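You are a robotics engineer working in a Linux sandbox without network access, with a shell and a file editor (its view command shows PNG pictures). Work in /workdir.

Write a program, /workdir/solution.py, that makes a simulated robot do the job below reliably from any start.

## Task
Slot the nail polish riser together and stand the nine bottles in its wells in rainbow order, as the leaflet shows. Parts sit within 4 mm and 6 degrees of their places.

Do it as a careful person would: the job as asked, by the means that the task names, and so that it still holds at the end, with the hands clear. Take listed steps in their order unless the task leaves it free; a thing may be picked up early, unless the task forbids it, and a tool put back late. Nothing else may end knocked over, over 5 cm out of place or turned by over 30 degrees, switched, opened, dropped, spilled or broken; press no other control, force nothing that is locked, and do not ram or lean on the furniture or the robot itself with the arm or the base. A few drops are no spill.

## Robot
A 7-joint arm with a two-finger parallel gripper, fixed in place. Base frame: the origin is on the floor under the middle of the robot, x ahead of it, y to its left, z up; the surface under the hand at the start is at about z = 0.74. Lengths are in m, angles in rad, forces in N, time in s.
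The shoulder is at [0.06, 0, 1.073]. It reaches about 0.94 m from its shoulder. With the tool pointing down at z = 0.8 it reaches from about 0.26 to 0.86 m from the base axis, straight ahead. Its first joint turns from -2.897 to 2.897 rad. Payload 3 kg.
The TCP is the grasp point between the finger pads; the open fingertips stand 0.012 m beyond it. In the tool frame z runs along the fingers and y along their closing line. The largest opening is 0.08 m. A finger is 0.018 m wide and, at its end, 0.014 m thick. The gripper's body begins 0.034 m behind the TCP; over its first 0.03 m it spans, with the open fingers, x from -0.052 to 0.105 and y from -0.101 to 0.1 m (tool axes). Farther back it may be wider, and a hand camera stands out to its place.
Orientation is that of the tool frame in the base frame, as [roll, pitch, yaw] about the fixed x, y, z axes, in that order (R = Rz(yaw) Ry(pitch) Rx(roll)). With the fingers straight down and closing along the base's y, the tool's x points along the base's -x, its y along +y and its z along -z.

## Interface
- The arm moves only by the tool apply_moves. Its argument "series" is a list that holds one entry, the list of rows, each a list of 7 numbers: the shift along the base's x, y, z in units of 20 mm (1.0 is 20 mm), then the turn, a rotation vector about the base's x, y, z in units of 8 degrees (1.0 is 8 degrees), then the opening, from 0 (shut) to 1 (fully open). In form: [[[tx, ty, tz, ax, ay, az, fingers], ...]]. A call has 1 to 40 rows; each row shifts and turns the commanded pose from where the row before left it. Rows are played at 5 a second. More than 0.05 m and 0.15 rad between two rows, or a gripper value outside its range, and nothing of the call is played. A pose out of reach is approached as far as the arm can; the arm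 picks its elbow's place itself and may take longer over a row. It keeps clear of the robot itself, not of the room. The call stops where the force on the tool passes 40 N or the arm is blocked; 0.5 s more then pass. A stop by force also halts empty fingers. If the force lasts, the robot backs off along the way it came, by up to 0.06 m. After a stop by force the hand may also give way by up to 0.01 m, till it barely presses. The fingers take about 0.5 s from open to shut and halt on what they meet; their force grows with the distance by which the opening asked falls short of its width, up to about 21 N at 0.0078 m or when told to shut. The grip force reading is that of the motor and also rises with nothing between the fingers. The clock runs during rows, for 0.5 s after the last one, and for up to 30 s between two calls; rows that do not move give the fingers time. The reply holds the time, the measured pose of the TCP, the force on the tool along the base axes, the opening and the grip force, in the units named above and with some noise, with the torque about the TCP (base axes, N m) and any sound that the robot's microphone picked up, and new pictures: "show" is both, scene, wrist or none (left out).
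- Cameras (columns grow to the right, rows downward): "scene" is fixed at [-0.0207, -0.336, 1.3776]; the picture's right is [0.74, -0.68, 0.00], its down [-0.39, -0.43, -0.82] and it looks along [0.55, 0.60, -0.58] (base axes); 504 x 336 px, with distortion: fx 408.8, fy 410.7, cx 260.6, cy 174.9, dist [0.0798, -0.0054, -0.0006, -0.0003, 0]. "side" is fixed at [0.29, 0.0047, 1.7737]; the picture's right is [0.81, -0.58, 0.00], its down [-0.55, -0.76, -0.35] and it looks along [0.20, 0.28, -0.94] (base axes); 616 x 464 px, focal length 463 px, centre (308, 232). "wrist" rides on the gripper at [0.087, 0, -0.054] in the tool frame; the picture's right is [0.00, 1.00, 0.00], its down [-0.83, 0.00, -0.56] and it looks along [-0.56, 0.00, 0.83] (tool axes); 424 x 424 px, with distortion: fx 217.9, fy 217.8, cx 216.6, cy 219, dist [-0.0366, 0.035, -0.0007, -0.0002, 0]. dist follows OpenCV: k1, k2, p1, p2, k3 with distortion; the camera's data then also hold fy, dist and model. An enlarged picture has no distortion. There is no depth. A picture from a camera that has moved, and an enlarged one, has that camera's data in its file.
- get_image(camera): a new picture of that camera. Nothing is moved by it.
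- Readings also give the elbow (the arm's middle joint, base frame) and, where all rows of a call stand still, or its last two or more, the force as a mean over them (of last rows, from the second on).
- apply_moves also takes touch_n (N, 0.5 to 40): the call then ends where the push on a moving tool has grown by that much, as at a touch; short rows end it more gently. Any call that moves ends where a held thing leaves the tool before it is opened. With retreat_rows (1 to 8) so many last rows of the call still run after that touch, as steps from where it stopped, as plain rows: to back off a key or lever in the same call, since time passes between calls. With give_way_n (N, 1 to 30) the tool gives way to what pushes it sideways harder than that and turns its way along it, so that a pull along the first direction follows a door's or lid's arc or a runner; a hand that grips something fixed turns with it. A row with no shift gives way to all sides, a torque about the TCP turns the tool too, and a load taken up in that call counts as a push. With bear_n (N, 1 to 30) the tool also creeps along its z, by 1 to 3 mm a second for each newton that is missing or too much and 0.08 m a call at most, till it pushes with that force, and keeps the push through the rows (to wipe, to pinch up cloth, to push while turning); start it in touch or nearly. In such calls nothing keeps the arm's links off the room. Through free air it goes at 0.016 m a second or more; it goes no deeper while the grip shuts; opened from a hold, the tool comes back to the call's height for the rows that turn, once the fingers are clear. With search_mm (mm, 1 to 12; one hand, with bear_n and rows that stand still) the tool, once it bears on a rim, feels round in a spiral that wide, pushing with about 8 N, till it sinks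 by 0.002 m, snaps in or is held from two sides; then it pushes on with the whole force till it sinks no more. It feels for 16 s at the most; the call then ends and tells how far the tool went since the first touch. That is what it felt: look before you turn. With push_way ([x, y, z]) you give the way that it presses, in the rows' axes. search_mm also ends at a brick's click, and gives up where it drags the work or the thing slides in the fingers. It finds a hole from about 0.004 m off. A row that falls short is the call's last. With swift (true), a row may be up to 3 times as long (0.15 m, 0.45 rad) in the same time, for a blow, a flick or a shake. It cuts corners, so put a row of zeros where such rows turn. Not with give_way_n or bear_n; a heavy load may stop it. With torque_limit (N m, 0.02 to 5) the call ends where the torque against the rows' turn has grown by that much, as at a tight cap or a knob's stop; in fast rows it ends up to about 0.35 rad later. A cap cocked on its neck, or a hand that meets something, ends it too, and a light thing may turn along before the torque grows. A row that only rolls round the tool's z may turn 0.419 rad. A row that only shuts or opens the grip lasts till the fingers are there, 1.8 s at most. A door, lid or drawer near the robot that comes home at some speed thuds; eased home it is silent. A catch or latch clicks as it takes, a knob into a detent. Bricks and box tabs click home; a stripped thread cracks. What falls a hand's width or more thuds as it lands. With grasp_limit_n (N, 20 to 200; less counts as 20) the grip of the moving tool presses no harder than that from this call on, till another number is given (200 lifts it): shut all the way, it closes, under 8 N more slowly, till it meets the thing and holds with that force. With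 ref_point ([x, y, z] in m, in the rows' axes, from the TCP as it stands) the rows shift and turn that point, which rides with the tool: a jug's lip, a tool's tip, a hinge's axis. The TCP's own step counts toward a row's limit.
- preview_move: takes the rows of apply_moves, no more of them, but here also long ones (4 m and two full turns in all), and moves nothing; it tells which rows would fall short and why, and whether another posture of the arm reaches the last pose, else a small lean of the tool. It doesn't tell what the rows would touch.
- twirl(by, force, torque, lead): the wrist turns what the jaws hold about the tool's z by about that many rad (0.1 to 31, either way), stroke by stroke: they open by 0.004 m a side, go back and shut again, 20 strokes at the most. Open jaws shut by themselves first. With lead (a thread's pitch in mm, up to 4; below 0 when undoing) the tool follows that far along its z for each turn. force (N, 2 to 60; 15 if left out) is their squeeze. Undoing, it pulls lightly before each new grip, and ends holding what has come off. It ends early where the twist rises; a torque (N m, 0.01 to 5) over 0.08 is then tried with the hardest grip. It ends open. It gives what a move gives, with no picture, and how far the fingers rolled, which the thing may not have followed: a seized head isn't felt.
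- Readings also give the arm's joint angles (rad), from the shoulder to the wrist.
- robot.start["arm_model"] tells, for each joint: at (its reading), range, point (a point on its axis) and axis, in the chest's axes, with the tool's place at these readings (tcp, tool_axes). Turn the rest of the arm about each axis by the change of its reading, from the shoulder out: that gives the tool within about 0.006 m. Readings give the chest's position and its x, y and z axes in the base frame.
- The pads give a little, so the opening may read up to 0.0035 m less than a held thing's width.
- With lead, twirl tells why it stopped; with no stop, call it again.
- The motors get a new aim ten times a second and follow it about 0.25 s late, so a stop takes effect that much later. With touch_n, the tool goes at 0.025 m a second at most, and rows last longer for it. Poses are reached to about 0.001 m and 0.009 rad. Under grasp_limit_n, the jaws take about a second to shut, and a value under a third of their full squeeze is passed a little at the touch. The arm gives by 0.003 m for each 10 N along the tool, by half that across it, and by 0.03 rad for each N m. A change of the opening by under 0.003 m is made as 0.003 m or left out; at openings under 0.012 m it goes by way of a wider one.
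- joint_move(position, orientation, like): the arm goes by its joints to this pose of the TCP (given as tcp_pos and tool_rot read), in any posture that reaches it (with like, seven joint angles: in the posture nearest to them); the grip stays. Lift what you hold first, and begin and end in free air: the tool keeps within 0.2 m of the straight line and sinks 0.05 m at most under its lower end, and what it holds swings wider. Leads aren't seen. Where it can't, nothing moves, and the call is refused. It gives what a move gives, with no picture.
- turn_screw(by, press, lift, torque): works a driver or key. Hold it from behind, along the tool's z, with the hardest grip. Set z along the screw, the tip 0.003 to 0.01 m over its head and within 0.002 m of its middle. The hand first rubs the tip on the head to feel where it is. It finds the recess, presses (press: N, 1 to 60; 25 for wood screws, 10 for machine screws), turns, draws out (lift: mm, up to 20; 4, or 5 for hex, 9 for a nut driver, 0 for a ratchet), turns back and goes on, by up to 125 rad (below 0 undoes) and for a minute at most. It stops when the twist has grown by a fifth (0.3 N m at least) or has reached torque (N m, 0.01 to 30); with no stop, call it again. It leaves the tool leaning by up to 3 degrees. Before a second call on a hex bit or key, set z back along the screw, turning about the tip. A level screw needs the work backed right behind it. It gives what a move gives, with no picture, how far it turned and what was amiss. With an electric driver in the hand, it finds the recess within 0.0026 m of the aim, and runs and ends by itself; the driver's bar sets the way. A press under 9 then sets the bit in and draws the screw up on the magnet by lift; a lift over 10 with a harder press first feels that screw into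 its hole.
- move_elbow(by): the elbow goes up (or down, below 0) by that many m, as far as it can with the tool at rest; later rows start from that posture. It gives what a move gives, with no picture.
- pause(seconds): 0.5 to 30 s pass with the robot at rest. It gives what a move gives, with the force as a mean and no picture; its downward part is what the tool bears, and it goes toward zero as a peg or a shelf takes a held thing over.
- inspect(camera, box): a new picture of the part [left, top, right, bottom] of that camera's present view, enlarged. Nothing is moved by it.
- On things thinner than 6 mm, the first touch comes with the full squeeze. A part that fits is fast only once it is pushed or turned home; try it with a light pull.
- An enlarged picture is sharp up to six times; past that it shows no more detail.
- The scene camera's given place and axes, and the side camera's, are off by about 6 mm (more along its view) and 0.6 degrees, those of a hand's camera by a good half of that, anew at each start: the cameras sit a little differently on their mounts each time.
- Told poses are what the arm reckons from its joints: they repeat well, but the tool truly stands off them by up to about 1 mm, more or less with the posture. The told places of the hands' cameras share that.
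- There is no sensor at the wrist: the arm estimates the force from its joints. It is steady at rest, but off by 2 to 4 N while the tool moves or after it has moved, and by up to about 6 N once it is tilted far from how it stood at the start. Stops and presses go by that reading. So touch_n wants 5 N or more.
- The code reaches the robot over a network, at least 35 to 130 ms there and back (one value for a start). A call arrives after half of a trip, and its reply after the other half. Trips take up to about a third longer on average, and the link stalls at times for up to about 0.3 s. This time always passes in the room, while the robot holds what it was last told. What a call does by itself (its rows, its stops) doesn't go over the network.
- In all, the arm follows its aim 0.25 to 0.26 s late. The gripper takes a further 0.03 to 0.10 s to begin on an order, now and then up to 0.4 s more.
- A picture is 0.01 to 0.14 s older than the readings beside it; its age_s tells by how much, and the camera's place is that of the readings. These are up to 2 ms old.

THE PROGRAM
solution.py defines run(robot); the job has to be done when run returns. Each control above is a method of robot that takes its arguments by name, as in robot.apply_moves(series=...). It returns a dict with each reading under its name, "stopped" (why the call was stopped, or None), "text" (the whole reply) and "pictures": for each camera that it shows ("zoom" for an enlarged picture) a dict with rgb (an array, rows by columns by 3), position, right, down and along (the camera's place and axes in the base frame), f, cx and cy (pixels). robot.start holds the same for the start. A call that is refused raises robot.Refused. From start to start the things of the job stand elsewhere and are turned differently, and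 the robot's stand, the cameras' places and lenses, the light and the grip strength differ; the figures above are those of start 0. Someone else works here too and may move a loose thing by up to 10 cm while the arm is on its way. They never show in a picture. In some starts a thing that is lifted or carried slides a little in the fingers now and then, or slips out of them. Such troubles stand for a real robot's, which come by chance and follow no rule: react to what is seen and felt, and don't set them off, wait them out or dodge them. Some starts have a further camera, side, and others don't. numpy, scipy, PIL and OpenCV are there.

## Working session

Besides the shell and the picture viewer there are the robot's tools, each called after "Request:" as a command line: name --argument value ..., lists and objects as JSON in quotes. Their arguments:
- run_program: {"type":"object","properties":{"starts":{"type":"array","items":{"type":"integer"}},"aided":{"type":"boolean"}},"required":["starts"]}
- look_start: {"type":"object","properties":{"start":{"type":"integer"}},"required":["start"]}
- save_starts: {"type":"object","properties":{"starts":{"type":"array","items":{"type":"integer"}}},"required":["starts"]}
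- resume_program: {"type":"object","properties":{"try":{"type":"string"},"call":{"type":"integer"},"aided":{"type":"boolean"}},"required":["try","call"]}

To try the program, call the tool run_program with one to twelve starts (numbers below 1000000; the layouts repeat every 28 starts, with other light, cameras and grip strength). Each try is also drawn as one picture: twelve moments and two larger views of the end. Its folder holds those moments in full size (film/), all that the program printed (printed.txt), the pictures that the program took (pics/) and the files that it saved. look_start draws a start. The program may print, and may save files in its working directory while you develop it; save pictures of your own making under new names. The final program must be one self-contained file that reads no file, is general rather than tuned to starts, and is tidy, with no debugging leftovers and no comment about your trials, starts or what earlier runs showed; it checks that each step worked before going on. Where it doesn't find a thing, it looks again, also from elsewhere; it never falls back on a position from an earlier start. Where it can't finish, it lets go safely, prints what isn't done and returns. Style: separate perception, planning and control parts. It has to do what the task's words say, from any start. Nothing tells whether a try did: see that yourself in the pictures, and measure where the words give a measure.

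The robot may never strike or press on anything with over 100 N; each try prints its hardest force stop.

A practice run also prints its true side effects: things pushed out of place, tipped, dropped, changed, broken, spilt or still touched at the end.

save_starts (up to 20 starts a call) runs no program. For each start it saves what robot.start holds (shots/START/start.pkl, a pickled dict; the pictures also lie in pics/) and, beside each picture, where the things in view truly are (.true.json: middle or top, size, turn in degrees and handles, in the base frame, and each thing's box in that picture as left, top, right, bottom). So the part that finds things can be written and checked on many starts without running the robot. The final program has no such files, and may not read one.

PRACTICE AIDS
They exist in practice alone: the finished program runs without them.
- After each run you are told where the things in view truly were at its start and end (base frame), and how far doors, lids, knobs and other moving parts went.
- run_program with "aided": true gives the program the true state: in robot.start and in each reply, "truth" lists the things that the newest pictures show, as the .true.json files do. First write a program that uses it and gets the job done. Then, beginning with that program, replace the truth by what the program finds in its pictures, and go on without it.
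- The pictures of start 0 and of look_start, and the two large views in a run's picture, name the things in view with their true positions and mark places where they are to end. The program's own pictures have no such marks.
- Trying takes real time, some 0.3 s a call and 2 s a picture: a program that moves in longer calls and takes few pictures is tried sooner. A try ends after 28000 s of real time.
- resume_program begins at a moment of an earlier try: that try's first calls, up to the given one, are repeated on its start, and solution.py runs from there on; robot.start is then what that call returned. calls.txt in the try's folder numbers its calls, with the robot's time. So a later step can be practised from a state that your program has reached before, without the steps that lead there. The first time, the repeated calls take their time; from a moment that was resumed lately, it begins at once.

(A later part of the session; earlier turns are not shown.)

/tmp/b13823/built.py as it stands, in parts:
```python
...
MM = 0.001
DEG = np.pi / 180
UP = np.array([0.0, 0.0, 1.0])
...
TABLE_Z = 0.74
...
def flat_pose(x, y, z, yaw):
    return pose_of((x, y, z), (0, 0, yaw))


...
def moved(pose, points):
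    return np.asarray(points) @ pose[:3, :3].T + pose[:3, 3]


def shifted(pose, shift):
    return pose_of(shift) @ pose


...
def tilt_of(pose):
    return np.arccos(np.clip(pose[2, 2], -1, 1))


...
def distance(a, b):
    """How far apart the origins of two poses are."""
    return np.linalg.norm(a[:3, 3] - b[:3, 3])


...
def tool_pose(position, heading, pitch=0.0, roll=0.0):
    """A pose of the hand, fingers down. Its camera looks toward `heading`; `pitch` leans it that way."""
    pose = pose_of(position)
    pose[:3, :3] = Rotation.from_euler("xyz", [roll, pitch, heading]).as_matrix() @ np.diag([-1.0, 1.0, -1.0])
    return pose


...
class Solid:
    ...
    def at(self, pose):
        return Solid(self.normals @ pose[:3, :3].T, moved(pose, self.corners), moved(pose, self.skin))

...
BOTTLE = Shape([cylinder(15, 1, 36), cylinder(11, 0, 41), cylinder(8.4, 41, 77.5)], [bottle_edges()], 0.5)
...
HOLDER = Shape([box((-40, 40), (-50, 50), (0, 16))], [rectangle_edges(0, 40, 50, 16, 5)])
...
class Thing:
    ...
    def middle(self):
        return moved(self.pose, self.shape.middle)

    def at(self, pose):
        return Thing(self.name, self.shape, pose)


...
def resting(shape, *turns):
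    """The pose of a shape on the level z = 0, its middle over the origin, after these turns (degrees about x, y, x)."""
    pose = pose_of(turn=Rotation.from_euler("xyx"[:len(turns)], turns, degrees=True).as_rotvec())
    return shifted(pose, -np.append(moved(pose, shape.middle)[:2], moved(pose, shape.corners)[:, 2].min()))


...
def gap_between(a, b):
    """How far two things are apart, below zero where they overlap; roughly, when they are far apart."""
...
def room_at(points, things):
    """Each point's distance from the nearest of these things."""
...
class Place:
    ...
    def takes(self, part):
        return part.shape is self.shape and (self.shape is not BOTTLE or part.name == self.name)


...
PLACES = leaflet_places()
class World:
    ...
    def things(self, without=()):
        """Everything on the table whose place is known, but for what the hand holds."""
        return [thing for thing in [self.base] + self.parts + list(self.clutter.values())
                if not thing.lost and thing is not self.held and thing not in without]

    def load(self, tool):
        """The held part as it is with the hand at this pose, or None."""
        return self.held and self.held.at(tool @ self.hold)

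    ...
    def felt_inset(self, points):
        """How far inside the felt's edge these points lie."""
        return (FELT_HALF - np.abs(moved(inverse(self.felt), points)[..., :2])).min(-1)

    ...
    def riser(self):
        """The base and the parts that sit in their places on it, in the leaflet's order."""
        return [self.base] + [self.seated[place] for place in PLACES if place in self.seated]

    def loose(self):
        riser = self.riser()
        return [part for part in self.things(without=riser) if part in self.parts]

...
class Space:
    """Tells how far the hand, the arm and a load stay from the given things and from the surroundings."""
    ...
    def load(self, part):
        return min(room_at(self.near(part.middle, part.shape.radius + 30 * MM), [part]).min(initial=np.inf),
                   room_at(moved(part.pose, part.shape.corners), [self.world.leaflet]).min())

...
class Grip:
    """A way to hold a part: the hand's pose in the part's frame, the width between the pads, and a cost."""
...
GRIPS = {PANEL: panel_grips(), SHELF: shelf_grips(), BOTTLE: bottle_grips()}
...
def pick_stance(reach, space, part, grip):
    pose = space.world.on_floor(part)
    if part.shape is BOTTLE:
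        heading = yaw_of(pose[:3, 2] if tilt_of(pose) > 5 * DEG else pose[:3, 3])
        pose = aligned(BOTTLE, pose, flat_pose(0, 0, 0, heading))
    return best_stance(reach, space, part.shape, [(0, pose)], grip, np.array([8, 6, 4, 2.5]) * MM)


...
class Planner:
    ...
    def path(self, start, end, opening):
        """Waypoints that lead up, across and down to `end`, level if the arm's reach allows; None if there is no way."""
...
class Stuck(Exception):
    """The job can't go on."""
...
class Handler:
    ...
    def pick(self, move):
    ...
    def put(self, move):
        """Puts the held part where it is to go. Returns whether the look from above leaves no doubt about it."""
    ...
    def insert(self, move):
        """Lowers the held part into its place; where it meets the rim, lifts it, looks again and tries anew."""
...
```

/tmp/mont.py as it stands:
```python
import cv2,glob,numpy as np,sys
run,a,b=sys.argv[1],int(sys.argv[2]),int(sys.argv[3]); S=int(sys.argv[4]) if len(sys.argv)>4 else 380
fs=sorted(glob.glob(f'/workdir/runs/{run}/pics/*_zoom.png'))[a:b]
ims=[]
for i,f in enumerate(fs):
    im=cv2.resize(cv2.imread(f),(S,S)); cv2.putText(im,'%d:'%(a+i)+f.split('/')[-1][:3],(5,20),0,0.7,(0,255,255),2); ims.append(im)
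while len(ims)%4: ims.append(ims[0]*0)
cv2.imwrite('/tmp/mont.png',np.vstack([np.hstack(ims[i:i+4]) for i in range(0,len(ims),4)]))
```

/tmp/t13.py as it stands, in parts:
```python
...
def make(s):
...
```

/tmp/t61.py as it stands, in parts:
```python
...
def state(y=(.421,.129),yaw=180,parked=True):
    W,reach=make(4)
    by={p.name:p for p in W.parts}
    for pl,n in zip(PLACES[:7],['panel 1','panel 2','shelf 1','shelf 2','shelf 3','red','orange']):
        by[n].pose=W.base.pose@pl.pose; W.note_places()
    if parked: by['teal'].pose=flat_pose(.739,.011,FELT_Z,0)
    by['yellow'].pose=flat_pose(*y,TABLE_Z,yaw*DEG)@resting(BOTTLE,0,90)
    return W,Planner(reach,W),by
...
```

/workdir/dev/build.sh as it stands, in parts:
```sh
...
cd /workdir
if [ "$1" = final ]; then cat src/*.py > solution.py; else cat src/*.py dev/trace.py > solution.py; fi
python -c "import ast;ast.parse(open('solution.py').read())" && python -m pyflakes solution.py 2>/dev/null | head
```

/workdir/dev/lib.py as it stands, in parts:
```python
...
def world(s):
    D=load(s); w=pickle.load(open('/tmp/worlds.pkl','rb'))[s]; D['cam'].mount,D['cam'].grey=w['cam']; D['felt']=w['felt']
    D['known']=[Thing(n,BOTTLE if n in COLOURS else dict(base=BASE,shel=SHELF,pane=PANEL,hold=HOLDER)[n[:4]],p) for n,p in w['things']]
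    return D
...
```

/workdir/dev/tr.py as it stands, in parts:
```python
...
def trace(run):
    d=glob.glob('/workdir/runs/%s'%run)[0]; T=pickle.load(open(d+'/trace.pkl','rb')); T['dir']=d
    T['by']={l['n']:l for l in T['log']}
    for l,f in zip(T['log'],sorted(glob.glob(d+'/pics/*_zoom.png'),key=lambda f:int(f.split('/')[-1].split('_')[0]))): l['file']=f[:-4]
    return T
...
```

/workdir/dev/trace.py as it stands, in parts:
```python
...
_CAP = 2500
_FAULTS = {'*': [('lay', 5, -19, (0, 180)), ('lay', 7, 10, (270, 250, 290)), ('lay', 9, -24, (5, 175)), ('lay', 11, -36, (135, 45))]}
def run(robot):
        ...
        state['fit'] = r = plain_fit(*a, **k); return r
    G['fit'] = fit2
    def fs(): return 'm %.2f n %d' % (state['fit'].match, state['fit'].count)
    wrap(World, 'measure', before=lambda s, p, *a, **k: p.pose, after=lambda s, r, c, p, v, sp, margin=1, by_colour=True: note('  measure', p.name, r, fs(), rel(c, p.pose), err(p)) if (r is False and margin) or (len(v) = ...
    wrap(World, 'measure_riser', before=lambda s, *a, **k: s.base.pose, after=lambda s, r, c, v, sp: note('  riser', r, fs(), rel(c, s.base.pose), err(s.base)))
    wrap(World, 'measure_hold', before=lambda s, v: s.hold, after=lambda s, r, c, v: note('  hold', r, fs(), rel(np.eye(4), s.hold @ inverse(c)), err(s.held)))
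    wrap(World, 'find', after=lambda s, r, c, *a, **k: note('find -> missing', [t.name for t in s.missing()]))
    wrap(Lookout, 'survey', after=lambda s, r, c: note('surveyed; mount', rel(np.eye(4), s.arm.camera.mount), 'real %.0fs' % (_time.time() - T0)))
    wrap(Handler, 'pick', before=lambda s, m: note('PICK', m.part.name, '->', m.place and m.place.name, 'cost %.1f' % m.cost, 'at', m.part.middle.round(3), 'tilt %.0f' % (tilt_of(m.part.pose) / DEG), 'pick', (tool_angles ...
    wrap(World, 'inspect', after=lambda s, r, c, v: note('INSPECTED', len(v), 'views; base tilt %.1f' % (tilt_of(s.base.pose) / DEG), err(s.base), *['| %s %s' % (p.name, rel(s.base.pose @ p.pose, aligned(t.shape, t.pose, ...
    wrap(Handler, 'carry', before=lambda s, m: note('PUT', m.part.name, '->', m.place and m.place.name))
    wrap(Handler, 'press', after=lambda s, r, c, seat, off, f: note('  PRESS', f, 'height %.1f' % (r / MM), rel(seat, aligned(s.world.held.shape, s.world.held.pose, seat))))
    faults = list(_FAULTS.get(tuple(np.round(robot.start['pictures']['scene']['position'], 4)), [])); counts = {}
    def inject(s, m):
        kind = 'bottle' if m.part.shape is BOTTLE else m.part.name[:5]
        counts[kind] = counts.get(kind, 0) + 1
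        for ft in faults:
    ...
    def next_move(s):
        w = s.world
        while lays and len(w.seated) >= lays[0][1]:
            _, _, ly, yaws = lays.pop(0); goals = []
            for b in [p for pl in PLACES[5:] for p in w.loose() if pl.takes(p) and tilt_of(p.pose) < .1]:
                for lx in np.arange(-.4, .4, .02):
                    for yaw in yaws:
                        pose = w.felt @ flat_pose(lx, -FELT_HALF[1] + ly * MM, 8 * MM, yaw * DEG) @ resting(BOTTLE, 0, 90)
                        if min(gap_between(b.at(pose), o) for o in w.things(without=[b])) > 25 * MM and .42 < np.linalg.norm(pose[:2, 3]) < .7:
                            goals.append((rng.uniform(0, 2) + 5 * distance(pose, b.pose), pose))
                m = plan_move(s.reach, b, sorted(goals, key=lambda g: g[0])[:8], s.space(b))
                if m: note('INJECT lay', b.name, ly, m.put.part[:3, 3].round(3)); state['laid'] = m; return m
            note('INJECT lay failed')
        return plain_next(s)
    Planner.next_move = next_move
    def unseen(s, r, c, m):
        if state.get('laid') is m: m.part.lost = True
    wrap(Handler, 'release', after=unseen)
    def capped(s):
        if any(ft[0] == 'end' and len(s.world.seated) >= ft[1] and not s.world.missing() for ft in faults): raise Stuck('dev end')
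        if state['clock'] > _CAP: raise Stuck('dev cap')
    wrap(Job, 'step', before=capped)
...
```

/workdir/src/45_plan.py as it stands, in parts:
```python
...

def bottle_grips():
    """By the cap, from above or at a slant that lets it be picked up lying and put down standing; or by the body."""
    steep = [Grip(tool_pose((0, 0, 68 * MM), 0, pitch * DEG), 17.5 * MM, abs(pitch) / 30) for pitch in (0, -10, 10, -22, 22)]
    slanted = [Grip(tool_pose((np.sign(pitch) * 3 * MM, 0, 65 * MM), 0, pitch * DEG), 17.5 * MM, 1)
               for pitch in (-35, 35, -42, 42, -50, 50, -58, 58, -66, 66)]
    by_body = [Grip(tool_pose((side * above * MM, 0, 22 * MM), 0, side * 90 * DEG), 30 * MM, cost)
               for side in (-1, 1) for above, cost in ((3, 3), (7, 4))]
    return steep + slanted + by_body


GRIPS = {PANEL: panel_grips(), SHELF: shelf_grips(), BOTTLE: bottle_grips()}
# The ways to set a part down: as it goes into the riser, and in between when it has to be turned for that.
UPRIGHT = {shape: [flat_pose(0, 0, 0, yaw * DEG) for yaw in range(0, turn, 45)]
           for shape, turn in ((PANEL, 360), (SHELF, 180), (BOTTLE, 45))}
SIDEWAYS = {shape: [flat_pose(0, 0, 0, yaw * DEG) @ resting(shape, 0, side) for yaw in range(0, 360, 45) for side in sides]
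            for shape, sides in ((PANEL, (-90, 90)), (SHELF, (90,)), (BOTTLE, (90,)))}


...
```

```bash
cd /workdir; cat > /tmp/t83.py <<'EOF'
"""lying bottles anywhere: which grips can take them, with only the riser and the clutter in the way?"""
import sys; sys.path.insert(0,'/workdir/dev'); sys.path.insert(0,'/tmp')
from lib import *
from t13 import make
import warnings; warnings.simplefilter('ignore')
def G(x,z,pitch,w): return Grip(tool_pose((np.sign(pitch)*x*MM,0,z*MM),0,pitch*DEG),w*MM,4)
EXTRA={f'{n}{p:+d}x{x}':G(x,z,p,w) for n,z,w,ps,xs in (('body',22,30,(60,120,45,135,75,105),(3,9)),('cap',65,17.5,(90,115,135),(3,8)),('cap',65,17.5,(42,58),(10,))) for q in ps for p in (q,-q) for x in xs}
seed=int(sys.argv[1]); N=int(sys.argv[2]); res=[]
for s in map(int,sys.argv[3:]):
    W,reach=make(s)
    if W is None: continue
    rng=np.random.default_rng(seed*100+s)
    orig={p:p.pose for p in W.parts}
    for trial in range(N):
        k=rng.integers(5,14); free=list(W.parts)
        for p in W.parts: p.lost=True
        for pl_ in PLACES[:k]:
            p=next(p for p in free if pl_.takes(p)); free.remove(p); p.pose=W.base.pose@pl_.pose; p.lost=False
        b=next(p for p in free if PLACES[k].takes(p))
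        for _ in range(500):
            t=rng.uniform(0,1); xy=(orig[b][:3,3]*(1-t)+t*W.base.pose[:3,3]+rng.normal(0,.06,3))[:2]
            pose=flat_pose(*xy,TABLE_Z,rng.uniform(0,2*np.pi))@resting(BOTTLE,0,90)
            ins=W.felt_inset(moved(pose,[(0,0,1*MM),(0,0,36*MM)]))
            if ins.min()>0: pose=shifted(pose,UP*8*MM)
            elif room_at(moved(pose,BOTTLE.skin),W.floor).min()<-.2*MM: continue
            if min(gap_between(b.at(pose),o) for o in W.things(without=[b])+[W.leaflet])>0 : break
        b.pose=pose; sp=Space(W,W.things(without=[b]))
        ok=any(pick_stance(reach,sp,b,g) for g in GRIPS[BOTTLE][5:])
        ex=[] if ok else [n for n,g in EXTRA.items() if pick_stance(reach,sp,b,g)]
        res.append((ok,ex))
        if not ok: print(s,trial,'k',k,'gap %.0f inset %.0f r %.2f'%(min(gap_between(b,o) for o in W.things(without=[b]))/MM,W.felt_inset(b.middle)/MM,np.linalg.norm(b.middle[:2])),ex,flush=True)
pickle.dump(res,open('/tmp/r83_%s.pkl'%sys.argv[3],'wb')); print(len(res),sum(not r[0] for r in res),sum(not r[0] and not r[1] for r in res))
EOF
export OMP_NUM_THREADS=1 OPENBLAS_NUM_THREADS=1; (timeout 560 python /tmp/t83.py 1 20 $(seq 0 13) > /tmp/o83a.txt 2>&1 &) ; timeout 560 python /tmp/t83.py 1 20 $(seq 14 27) > /tmp/o83b.txt 2>&1; sleep 15; cat /tmp/o83a.txt /tmp/o83b.txt | cut -c1-250
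```

```text
1 0 k 7 gap 2 inset 128 r 0.67 ['body+75x9', 'body-75x9', 'cap+90x8', 'cap-90x8', 'cap+115x8', 'cap-42x10', 'cap-58x10']
1 7 k 13 gap 1 inset 147 r 0.69 []
1 16 k 6 gap 17 inset -49 r 0.53 []
3 4 k 13 gap 1 inset 100 r 0.65 ['cap-58x10']
4 4 k 10 gap 17 inset 133 r 0.74 []
4 5 k 5 gap 4 inset 149 r 0.75 []
4 11 k 13 gap 9 inset 92 r 0.59 []
5 2 k 13 gap 8 inset -104 r 0.51 []
5 8 k 13 gap 82 inset -199 r 0.32 ['body+120x3', 'body+120x9', 'body+135x9', 'body+105x3', 'body+105x9', 'body-105x3', 'body-105x9', 'cap+115x3', 'cap+115x8', 'cap-115x3', 'cap-115x8', 'cap+135x3', 'cap+135x8']
5 12 k 9 gap 84 inset -162 r 0.34 ['body-60x9', 'body+120x3', 'body+120x9', 'body+135x3', 'body+135x9', 'body+105x3', 'body+105x9', 'body-105x3', 'body-105x9', 'cap+115x3', 'cap+115x8', 'cap-115x3', 'cap-115x8', 'cap+135x3', 'cap+135x8']
6 9 k 10 gap 29 inset 111 r 0.76 []
6 12 k 8 gap 5 inset 73 r 0.57 []
6 17 k 6 gap 23 inset 74 r 0.57 []
6 19 k 11 gap 12 inset 119 r 0.62 []
7 11 k 12 gap 15 inset 82 r 0.58 ['body-45x9', 'cap+90x3', 'cap+90x8', 'cap-90x3', 'cap-90x8', 'cap-42x10', 'cap-58x10']
8 16 k 13 gap 19 inset 144 r 0.68 ['body-105x9']
9 0 k 9 gap 48 inset 117 r 0.65 ['cap+90x8', 'cap+58x10']
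9 4 k 6 gap 2 inset 53 r 0.59 []
9 13 k 6 gap 29 inset 77 r 0.61 ['body-120x9']
10 2 k 9 gap 23 inset 160 r 0.65 ['cap+90x8', 'cap-90x8', 'cap-42x10', 'cap-58x10']
10 3 k 8 gap 11 inset 85 r 0.62 []
12 2 k 12 gap 31 inset 111 r 0.65 []
12 13 k 12 gap 18 inset 127 r 0.66 []
12 18 k 5 gap 38 inset 69 r 0.60 ['cap+90x8', 'cap-90x8']
13 15 k 13 gap 17 inset 45 r 0.86 []
280 25 15
14 1 k 11 gap 5 inset 134 r 0.63 ['body-105x9']
14 6 k 5 gap 1 inset 0 r 0.51 ['cap+90x3', 'cap+90x8']
14 12 k 12 gap 10 inset -73 r 0.49 ['body+120x3', 'body+120x9', 'body+135x3', 'body+135x9', 'body+105x9']
14 18 k 8 gap 3 inset 79 r 0.56 ['body+105x9', 'body-105x9']
15 4 k 13 gap 2 inset 154 r 0.71 []
15 11 k 13 gap 2 inset 162 r 0.70 ['body+75x9']
15 16 k 7 gap 25 inset 72 r 0.69 []
16 8 k 12 gap 25 inset -2 r 0.50 ['body+120x9', 'body+135x9', 'body+105x9', 'body-105x9', 'cap+90x8']
16 13 k 6 gap 7 inset -97 r 0.44 []
16 14 k 12 gap 11 inset 147 r 0.65 ['body+75x9', 'body-75x9', 'cap+90x8', 'cap-90x8', 'cap-42x10', 'cap-58x10']
17 1 k 12 gap 0 inset 170 r 0.66 []
17 5 k 11 gap 9 inset 26 r 0.52 ['body+120x9', 'body+135x9', 'body+105x9', 'cap+90x8', 'cap-90x8', 'cap-42x10', 'cap-58x10']
19 8 k 10 gap 0 inset -95 r 0.49 []
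21 8 k 9 gap 36 inset 10 r 0.56 []
21 9 k 5 gap 5 inset 169 r 0.68 ['body+75x9', 'cap+90x8', 'cap+115x8']
22 0 k 12 gap 35 inset 36 r 0.52 ['body+60x9', 'body+75x9', 'body-75x9', 'cap+90x3', 'cap+90x8', 'cap-90x3', 'cap-90x8', 'cap+115x8', 'cap-115x8', 'cap+58x10']
22 4 k 12 gap 6 inset 108 r 0.59 ['body+120x3', 'body+120x9', 'body+135x3', 'body+135x9', 'body+105x9', 'body-105x3', 'body-105x9']
23 4 k 11 gap 1 inset 93 r 0.68 []
23 8 k 8 gap 15 inset -23 r 0.56 ['body-60x9', 'body-45x9', 'body+75x9', 'body-75x9', 'cap+90x8', 'cap-90x8', 'cap+115x8', 'cap-42x10', 'cap-58x10']
24 0 k 12 gap 9 inset -69 r 0.41 ['cap+90x8', 'cap-90x8', 'cap-58x10']
24 3 k 6 gap 8 inset -83 r 0.40 ['cap-90x8', 'cap-58x10']
24 19 k 10 gap 14 inset -61 r 0.42 ['cap+90x8', 'cap+115x8']
25 2 k 5 gap 3 inset 147 r 0.70 []
25 4 k 5 gap 10 inset 137 r 0.63 ['cap+90x8']
26 0 k 7 gap 0 inset 103 r 0.70 ['cap-58x10']
26 17 k 13 gap 24 inset 145 r 0.64 ['body-45x9', 'cap+90x3', 'cap+90x8', 'cap-90x3', 'cap-90x8', 'cap-42x10', 'cap-58x10']
27 7 k 12 gap 3 inset 20 r 0.55 ['body+75x9', 'cap+115x8']
280 27 8
```

```bash
cd /workdir; python - <<'EOF'
def sub(f,a,b):
    s=open(f).read(); assert s.count(a)==1,(f,a,s.count(a)); open(f,'w').write(s.replace(a,b))
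s=open('src/45_plan.py').read()
i=s.index('def bottle_grips():'); j=s.index('GRIPS = {')
s=s[:i]+'''def bottle_grips():
    """By the cap, from above or at a slant that lets it be picked up lying and put down standing; or by the body.

    Where a lying bottle has little room round it, the fingers take it with their very tips.
    """
    def from_side(side, offset, z, pitch, width, cost):
        return Grip(tool_pose((side * offset * MM, 0, z * MM), 0, side * pitch * DEG), width * MM, cost)

    steep = [from_side(1, 0, 68, pitch, 17.5, abs(pitch) / 30) for pitch in (0, -10, 10, -22, 22)]
    slanted = [from_side(side, 3, 65, pitch, 17.5, 1) for pitch in (35, 42, 50, 58, 66) for side in (-1, 1)]
    by_body = [from_side(side, 3, 22, 90, 30, 3) for side in (-1, 1)]
    by_tips = [from_side(side, 8, z, pitch, width, 4 + abs(pitch - 90) / 30) for side in (-1, 1)
               for z, width, pitches in ((22, 30, (75, 90, 105, 120)), (65, 17.5, (58, 90))) for pitch in pitches]
    return steep + slanted + by_body + by_tips


'''+s[j:]
open('src/45_plan.py','w').write(s)
s=open('dev/trace.py').read()
s=s.replace("_FAULTS = {'*': [('lay', 5, -19, (0, 180)), ('lay', 7, 10, (270, 250, 290)), ('lay', 9, -24, (5, 175)), ('lay', 11, -36, (135, 45))]}",
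 "_FAULTS = {'*': [('lay', 5, 60, (0, 90, 180)), ('lay', 6, -70, (0, 90, 180)), ('lay', 7, 60, (45, 90, 135))], 'tips': True}")
a="    def unseen(s, r, c, m):\n"
s=s.replace(a,'''    plain_pick = G['pick_stance']
    def only_tips(reach, space, part, grip):
        m = state.get('laid')
        if m and part is m.part and tilt_of(part.pose) > 1 and distance(part.pose, m.put.part) < .04 and _FAULTS.get('tips'):
            tips = GRIPS[BOTTLE][17:]
            if grip not in tips or tips.index(grip) % 6 not in ((5,), (4,), (3,), (0,), (2,))[(state['nlaid'] + state['off']) % 5]: return None
        return plain_pick(reach, space, part, grip)
    G['pick_stance'] = only_tips; state['off'] = int(rng.integers(5))
'''+a).replace("state['laid'] = m; return m","state['laid'] = m; state['nlaid'] = state.get('nlaid', 0) + 1; return m")
s=s.replace("        while lays and len(w.seated) >= lays[0][1]:","        while lays and len(w.seated) >= lays[0][1] and not (state.get('laid') and state['laid'].part in w.loose()):")
s=s.replace("'open %.0f' % (m.pick.opening / MM),","'open %.0f' % (m.pick.opening / MM), 'grip', GRIPS[m.part.shape].index(m.grip),")
s=s.replace("        if state['clock'] > _CAP:","        if _FAULTS.get('tips') and not lays and state.get('laid') and state['laid'].part in s.world.riser(): raise Stuck('dev end')\n        if state['clock'] > _CAP:")
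open('dev/trace.py','w').write(s)
EOF
dev/build.sh; export OMP_NUM_THREADS=1 OPENBLAS_NUM_THREADS=1; (timeout 560 python /tmp/t83.py 1 20 $(seq 0 13) > /tmp/o83a.txt 2>&1 &) ; timeout 560 python /tmp/t83.py 1 20 $(seq 14 27) > /tmp/o83b.txt 2>&1; sleep 15; cat /tmp/o83a.txt /tmp/o83b.txt | grep -v "\[\]" | cut -c1-250
```

```text
3 4 k 13 gap 1 inset 100 r 0.65 ['cap-58x10']
9 13 k 6 gap 29 inset 77 r 0.61 ['body-120x9']
280 17 15
14 18 k 8 gap 3 inset 79 r 0.56 ['body+105x9', 'body-105x9']
27 7 k 12 gap 3 inset 20 r 0.55 ['body+75x9', 'cap+115x8']
280 10 8
```

Request:
run_program --starts '[196,207,197,203]' --aided true

```text
start 196: the program ran to its end; ended at 625 s after 295 calls; force stops 0; side effects: none; picture: runs/047_start196/film.png
truly, at the start (base frame, m): riser base middle [0.606, 0.251, 0.756], turned 173.0 degrees; stepped side panel middle [0.567, -0.121, 0.803], turned -90.0 degrees; stepped side panel middle [0.567, -0.169, 0.803], turned -90.0 degrees; riser shelf middle [0.444, 0.522, 0.754], turned -46.0 degrees; riser shelf middle [0.588, 0.52, 0.756], turned -90.0 degrees; riser shelf middle [0.693, 0.495, 0.756], turned -83.0 degrees; polish bottle middle [0.582, 0.012, 0.787], turned -7.0 degrees; polish bottle middle [0.618, -0.065, 0.787], turned 116.0 degrees; polish bottle middle [0.518, 0.016, 0.787], turned -48.0 degrees; polish bottle middle [0.643, 0.064, 0.787], turned 34.0 degrees; polish bottle middle [0.363, 0.127, 0.779], turned 13.0 degrees; polish bottle middle [0.405, -0.026, 0.779], turned 70.0 degrees; polish bottle middle [0.521, -0.073, 0.787], turned 105.0 degrees; polish bottle middle [0.392, 0.037, 0.779], turned 112.0 degrees; polish bottle middle [0.629, 0.006, 0.787], turned -90.0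 degrees; beige felt board middle [0.66, 0.24, 0.744], turned -90.0 degrees
truly, at the end (base frame, m): riser base middle [0.606, 0.251, 0.756], turned 173.0 degrees; stepped side panel middle [0.502, 0.264, 0.804], turned -7.0 degrees; stepped side panel middle [0.71, 0.239, 0.804], turned -7.0 degrees; riser shelf middle [0.607, 0.251, 0.816], turned -7.0 degrees; riser shelf middle [0.601, 0.202, 0.786], turned 173.0 degrees; riser shelf middle [0.613, 0.301, 0.846], turned 173.0 degrees; polish bottle middle [0.554, 0.307, 0.883], turned 39.0 degrees; polish bottle middle [0.613, 0.3, 0.883], turned 117.0 degrees; polish bottle middle [0.673, 0.294, 0.883], turned -86.0 degrees; polish bottle middle [0.548, 0.258, 0.853], turned 50.0 degrees; polish bottle middle [0.607, 0.25, 0.853], turned -133.0 degrees; polish bottle middle [0.666, 0.243, 0.853], turned 30.0 degrees; polish bottle middle [0.541, 0.208, 0.823], turned 137.0 degrees; polish bottle middle [0.392, 0.037, 0.779], turned 112.0 degrees; polish bottle middle [0.66, 0.194, 0.823], turned -23.0 degrees; beige felt board middle [0.66, 0.24, 0.744], turned -90.0 degrees
Setback: black is no longer where it was
Setback: stopped in row 3: the held thing left the tool; the commanded pose is now the measured one
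Stopped: dev end. Not in place: pink.

start 207: the program ran to its end; ended at 1494 s after 523 calls; force stops 0; side effects: none; picture: runs/047_start207/film.png
truly, at the start (base frame, m): riser base middle [0.342, 0.638, 0.756], turned 42.0 degrees; stepped side panel middle [0.557, 0.316, 0.803], turned -45.0 degrees; stepped side panel middle [0.591, 0.282, 0.803], turned -45.0 degrees; riser shelf middle [0.074, 0.721, 0.756], turned 140.0 degrees; riser shelf middle [0.118, 0.784, 0.756], turned -45.0 degrees; riser shelf middle [0.217, 0.857, 0.756], turned -13.0 degrees; polish bottle middle [0.568, 0.401, 0.787], turned 169.0 degrees; polish bottle middle [0.321, 0.249, 0.779], turned -37.0 degrees; polish bottle middle [0.474, 0.412, 0.787], turned -113.0 degrees; polish bottle middle [0.314, 0.353, 0.779], turned -26.0 degrees; polish bottle middle [0.467, 0.493, 0.787], turned -45.0 degrees; polish bottle middle [0.502, 0.359, 0.787], turned -58.0 degrees; polish bottle middle [0.403, 0.487, 0.787], turned 170.0 degrees; polish bottle middle [0.346, 0.445, 0.787], turned 169.0 degrees; polish bottle middle [0.39, 0.396, 0.787], turned 39.0 degrees; panel holder middle [0.581, 0.306, 0.756], turned -45.0 degrees
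truly, at the end (base frame, m): riser base middle [0.342, 0.638, 0.756], turned 42.0 degrees; stepped side panel middle [0.264, 0.568, 0.804], turned 42.0 degrees; stepped side panel middle [0.42, 0.709, 0.804], turned 42.0 degrees; riser shelf middle [0.376, 0.602, 0.786], turned -138.0 degrees; riser shelf middle [0.342, 0.639, 0.816], turned -138.0 degrees; riser shelf middle [0.309, 0.676, 0.846], turned 42.0 degrees; polish bottle middle [0.264, 0.637, 0.883], turned 120.0 degrees; polish bottle middle [0.309, 0.677, 0.883], turned -33.0 degrees; polish bottle middle [0.353, 0.717, 0.883], turned -143.0 degrees; polish bottle middle [0.299, 0.599, 0.853], turned 135.0 degrees; polish bottle middle [0.343, 0.639, 0.853], turned 40.0 degrees; polish bottle middle [0.387, 0.68, 0.853], turned 23.0 degrees; polish bottle middle [0.467, 0.366, 0.763], turned -90.0 degrees; polish bottle middle [0.376, 0.603, 0.823], turned -125.0 degrees; polish bottle middle [0.421, 0.643, 0.823], turned 128.0 degrees; panel holder middle [0.582, 0.306, 0.756], turned -45.0 degrees
Setback: stopped in row 11: the force on the tool changed by as much as was asked; the commanded pose now lies on the row's line, as far along as the tool got
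Setback: stopped in row 10: the force on the tool changed by as much as was asked; the commanded pose now lies on the row's line, as far along as the tool got
Setback: stopped in row 10: the force on the tool changed by as much as was asked; the commanded pose now lies on the row's line, as far along as the tool got
Setback: stopped in row 10: the force on the tool changed by as much as was asked; the commanded pose now lies on the row's line, as far along as the tool got
Setback: stopped in row 3: the held thing left the tool; the commanded pose is now the measured one
Setback: stopped in row 3: the held thing left the tool; the commanded pose is now the measured one
Setback: the next part can't be seen or can't be got at
Stopped: it isn't getting any further. Not in place: purple.

start 197: the program ran to its end; ended at 883 s after 357 calls; force stops 0; side effects: none; picture: runs/047_start197/film.png
truly, at the start (base frame, m): riser base middle [0.645, 0.214, 0.756], turned 178.0 degrees; stepped side panel middle [0.617, -0.171, 0.803], turned -90.0 degrees; stepped side panel middle [0.617, -0.219, 0.803], turned -90.0 degrees; riser shelf middle [0.478, 0.421, 0.753], turned -20.0 degrees; riser shelf middle [0.638, 0.47, 0.756], turned -90.0 degrees; riser shelf middle [0.715, 0.47, 0.756], turned -90.0 degrees; polish bottle middle [0.463, -0.003, 0.779], turned 178.0 degrees; polish bottle middle [0.608, -0.119, 0.787], turned -58.0 degrees; polish bottle middle [0.682, 0.025, 0.787], turned -164.0 degrees; polish bottle middle [0.381, -0.011, 0.779], turned -2.0 degrees; polish bottle middle [0.417, 0.076, 0.779], turned 13.0 degrees; polish bottle middle [0.617, -0.042, 0.787], turned -45.0 degrees; polish bottle middle [0.658, 0.092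, 0.787], turned 92.0 degrees; polish bottle middle [0.683, -0.032, 0.787], turned 21.0 degrees; polish bottle middle [0.558, 0.028, 0.787], turned -26.0 degrees
truly, at the end (base frame, m): riser base middle [0.645, 0.214, 0.756], turned 178.0 degrees; stepped side panel middle [0.541, 0.217, 0.804], turned -2.0 degrees; stepped side panel middle [0.751, 0.211, 0.804], turned -2.0 degrees; riser shelf middle [0.645, 0.164, 0.786], turned -1.0 degrees; riser shelf middle [0.646, 0.214, 0.816], turned 179.0 degrees; riser shelf middle [0.648, 0.265, 0.846], turned -2.0 degrees; polish bottle middle [0.589, 0.266, 0.883], turned 92.0 degrees; polish bottle middle [0.649, 0.264, 0.883], turned -48.0 degrees; polish bottle middle [0.708, 0.263, 0.883], turned 177.0 degrees; polish bottle middle [0.586, 0.214, 0.853], turned -24.0 degrees; polish bottle middle [0.646, 0.214, 0.853], turned -104.0 degrees; polish bottle middle [0.706, 0.212, 0.853], turned 34.0 degrees; polish bottle middle [0.585, 0.166, 0.823], turned 82.0 degrees; polish bottle middle [0.594, -0.109, 0.763], turned -90.0 degrees; polish bottle middle [0.704, 0.163, 0.823], turned 45.0 degrees; panel holder middle [0.627, -0.195, 0.756], turned -90.0 degrees
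Setback: the next part can't be seen or can't be got at
Setback: the next part can't be seen or can't be got at
Setback: the next part can't be seen or can't be got at
Setback: the next part can't be seen or can't be got at
Stopped: it isn't getting any further. Not in place: pink.

start 203: the program ran to its end; ended at 526 s after 199 calls; force stops 0; side effects: none; picture: runs/047_start203/film.png
truly, at the start (base frame, m): riser base middle [0.592, 0.26, 0.756], turned 18.0 degrees; stepped side panel middle [0.567, -0.121, 0.803], turned -90.0 degrees; stepped side panel middle [0.567, -0.169, 0.803], turned -90.0 degrees; riser shelf middle [0.511, 0.52, 0.756], turned -90.0 degrees; riser shelf middle [0.604, 0.521, 0.756], turned 90.0 degrees; riser shelf middle [0.68, 0.561, 0.756], turned 85.0 degrees; polish bottle middle [0.567, 0.006, 0.787], turned -90.0 degrees; polish bottle middle [0.629, -0.056, 0.787], turned -90.0 degrees; polish bottle middle [0.556, -0.059, 0.787], turned -19.0 degrees; polish bottle middle [0.415, 0.103, 0.779], turned -91.0 degrees; polish bottle middle [0.594, 0.062, 0.787], turned -25.0 degrees; polish bottle middle [0.505, 0.006, 0.787], turned -90.0 degrees; polish bottle middle [0.418, 0.038, 0.779], turned -30.0 degrees; polish bottle middle [0.535, 0.075, 0.787], turned -109.0 degrees; polish bottle middle [0.629, 0.006, 0.787], turned -90.0 degrees; panel holder middle [0.577, -0.145, 0.756], turned -90.0 degrees
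truly, at the end (base frame, m): riser base middle [0.592, 0.26, 0.756], turned 18.0 degrees; stepped side panel middle [0.492, 0.227, 0.804], turned 18.0 degrees; stepped side panel middle [0.692, 0.291, 0.804], turned 18.0 degrees; riser shelf middle [0.607, 0.212, 0.786], turned -162.0 degrees; riser shelf middle [0.592, 0.26, 0.816], turned 18.0 degrees; riser shelf middle [0.578, 0.307, 0.846], turned 18.0 degrees; polish bottle middle [0.545, 0.418, 0.763], turned -180.0 degrees; polish bottle middle [0.578, 0.306, 0.883], turned -38.0 degrees; polish bottle middle [0.636, 0.324, 0.883], turned 6.0 degrees; polish bottle middle [0.415, 0.103, 0.779], turned -91.0 degrees; polish bottle middle [0.594, 0.062, 0.787], turned -25.0 degrees; polish bottle middle [0.505, 0.006, 0.787], turned -90.0 degrees; polish bottle middle [0.418, 0.038, 0.779], turned -30.0 degrees; polish bottle middle [0.535, 0.075, 0.787], turned -109.0 degrees; polish bottle middle [0.629, 0.006, 0.787], turned -90.0 degrees; beige felt board middle [0.66, 0.24, 0.744], turned -90.0 degrees
Setback: the hand fell short
Setback: the next part can't be seen or can't be got at
Setback: the next part can't be seen or can't be got at
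Setback: the next part can't be seen or can't be got at
Setback: the next part can't be seen or can't be got at
Stopped: it isn't getting any further. Not in place: red, green, teal, blue, purple, pink, black.
```

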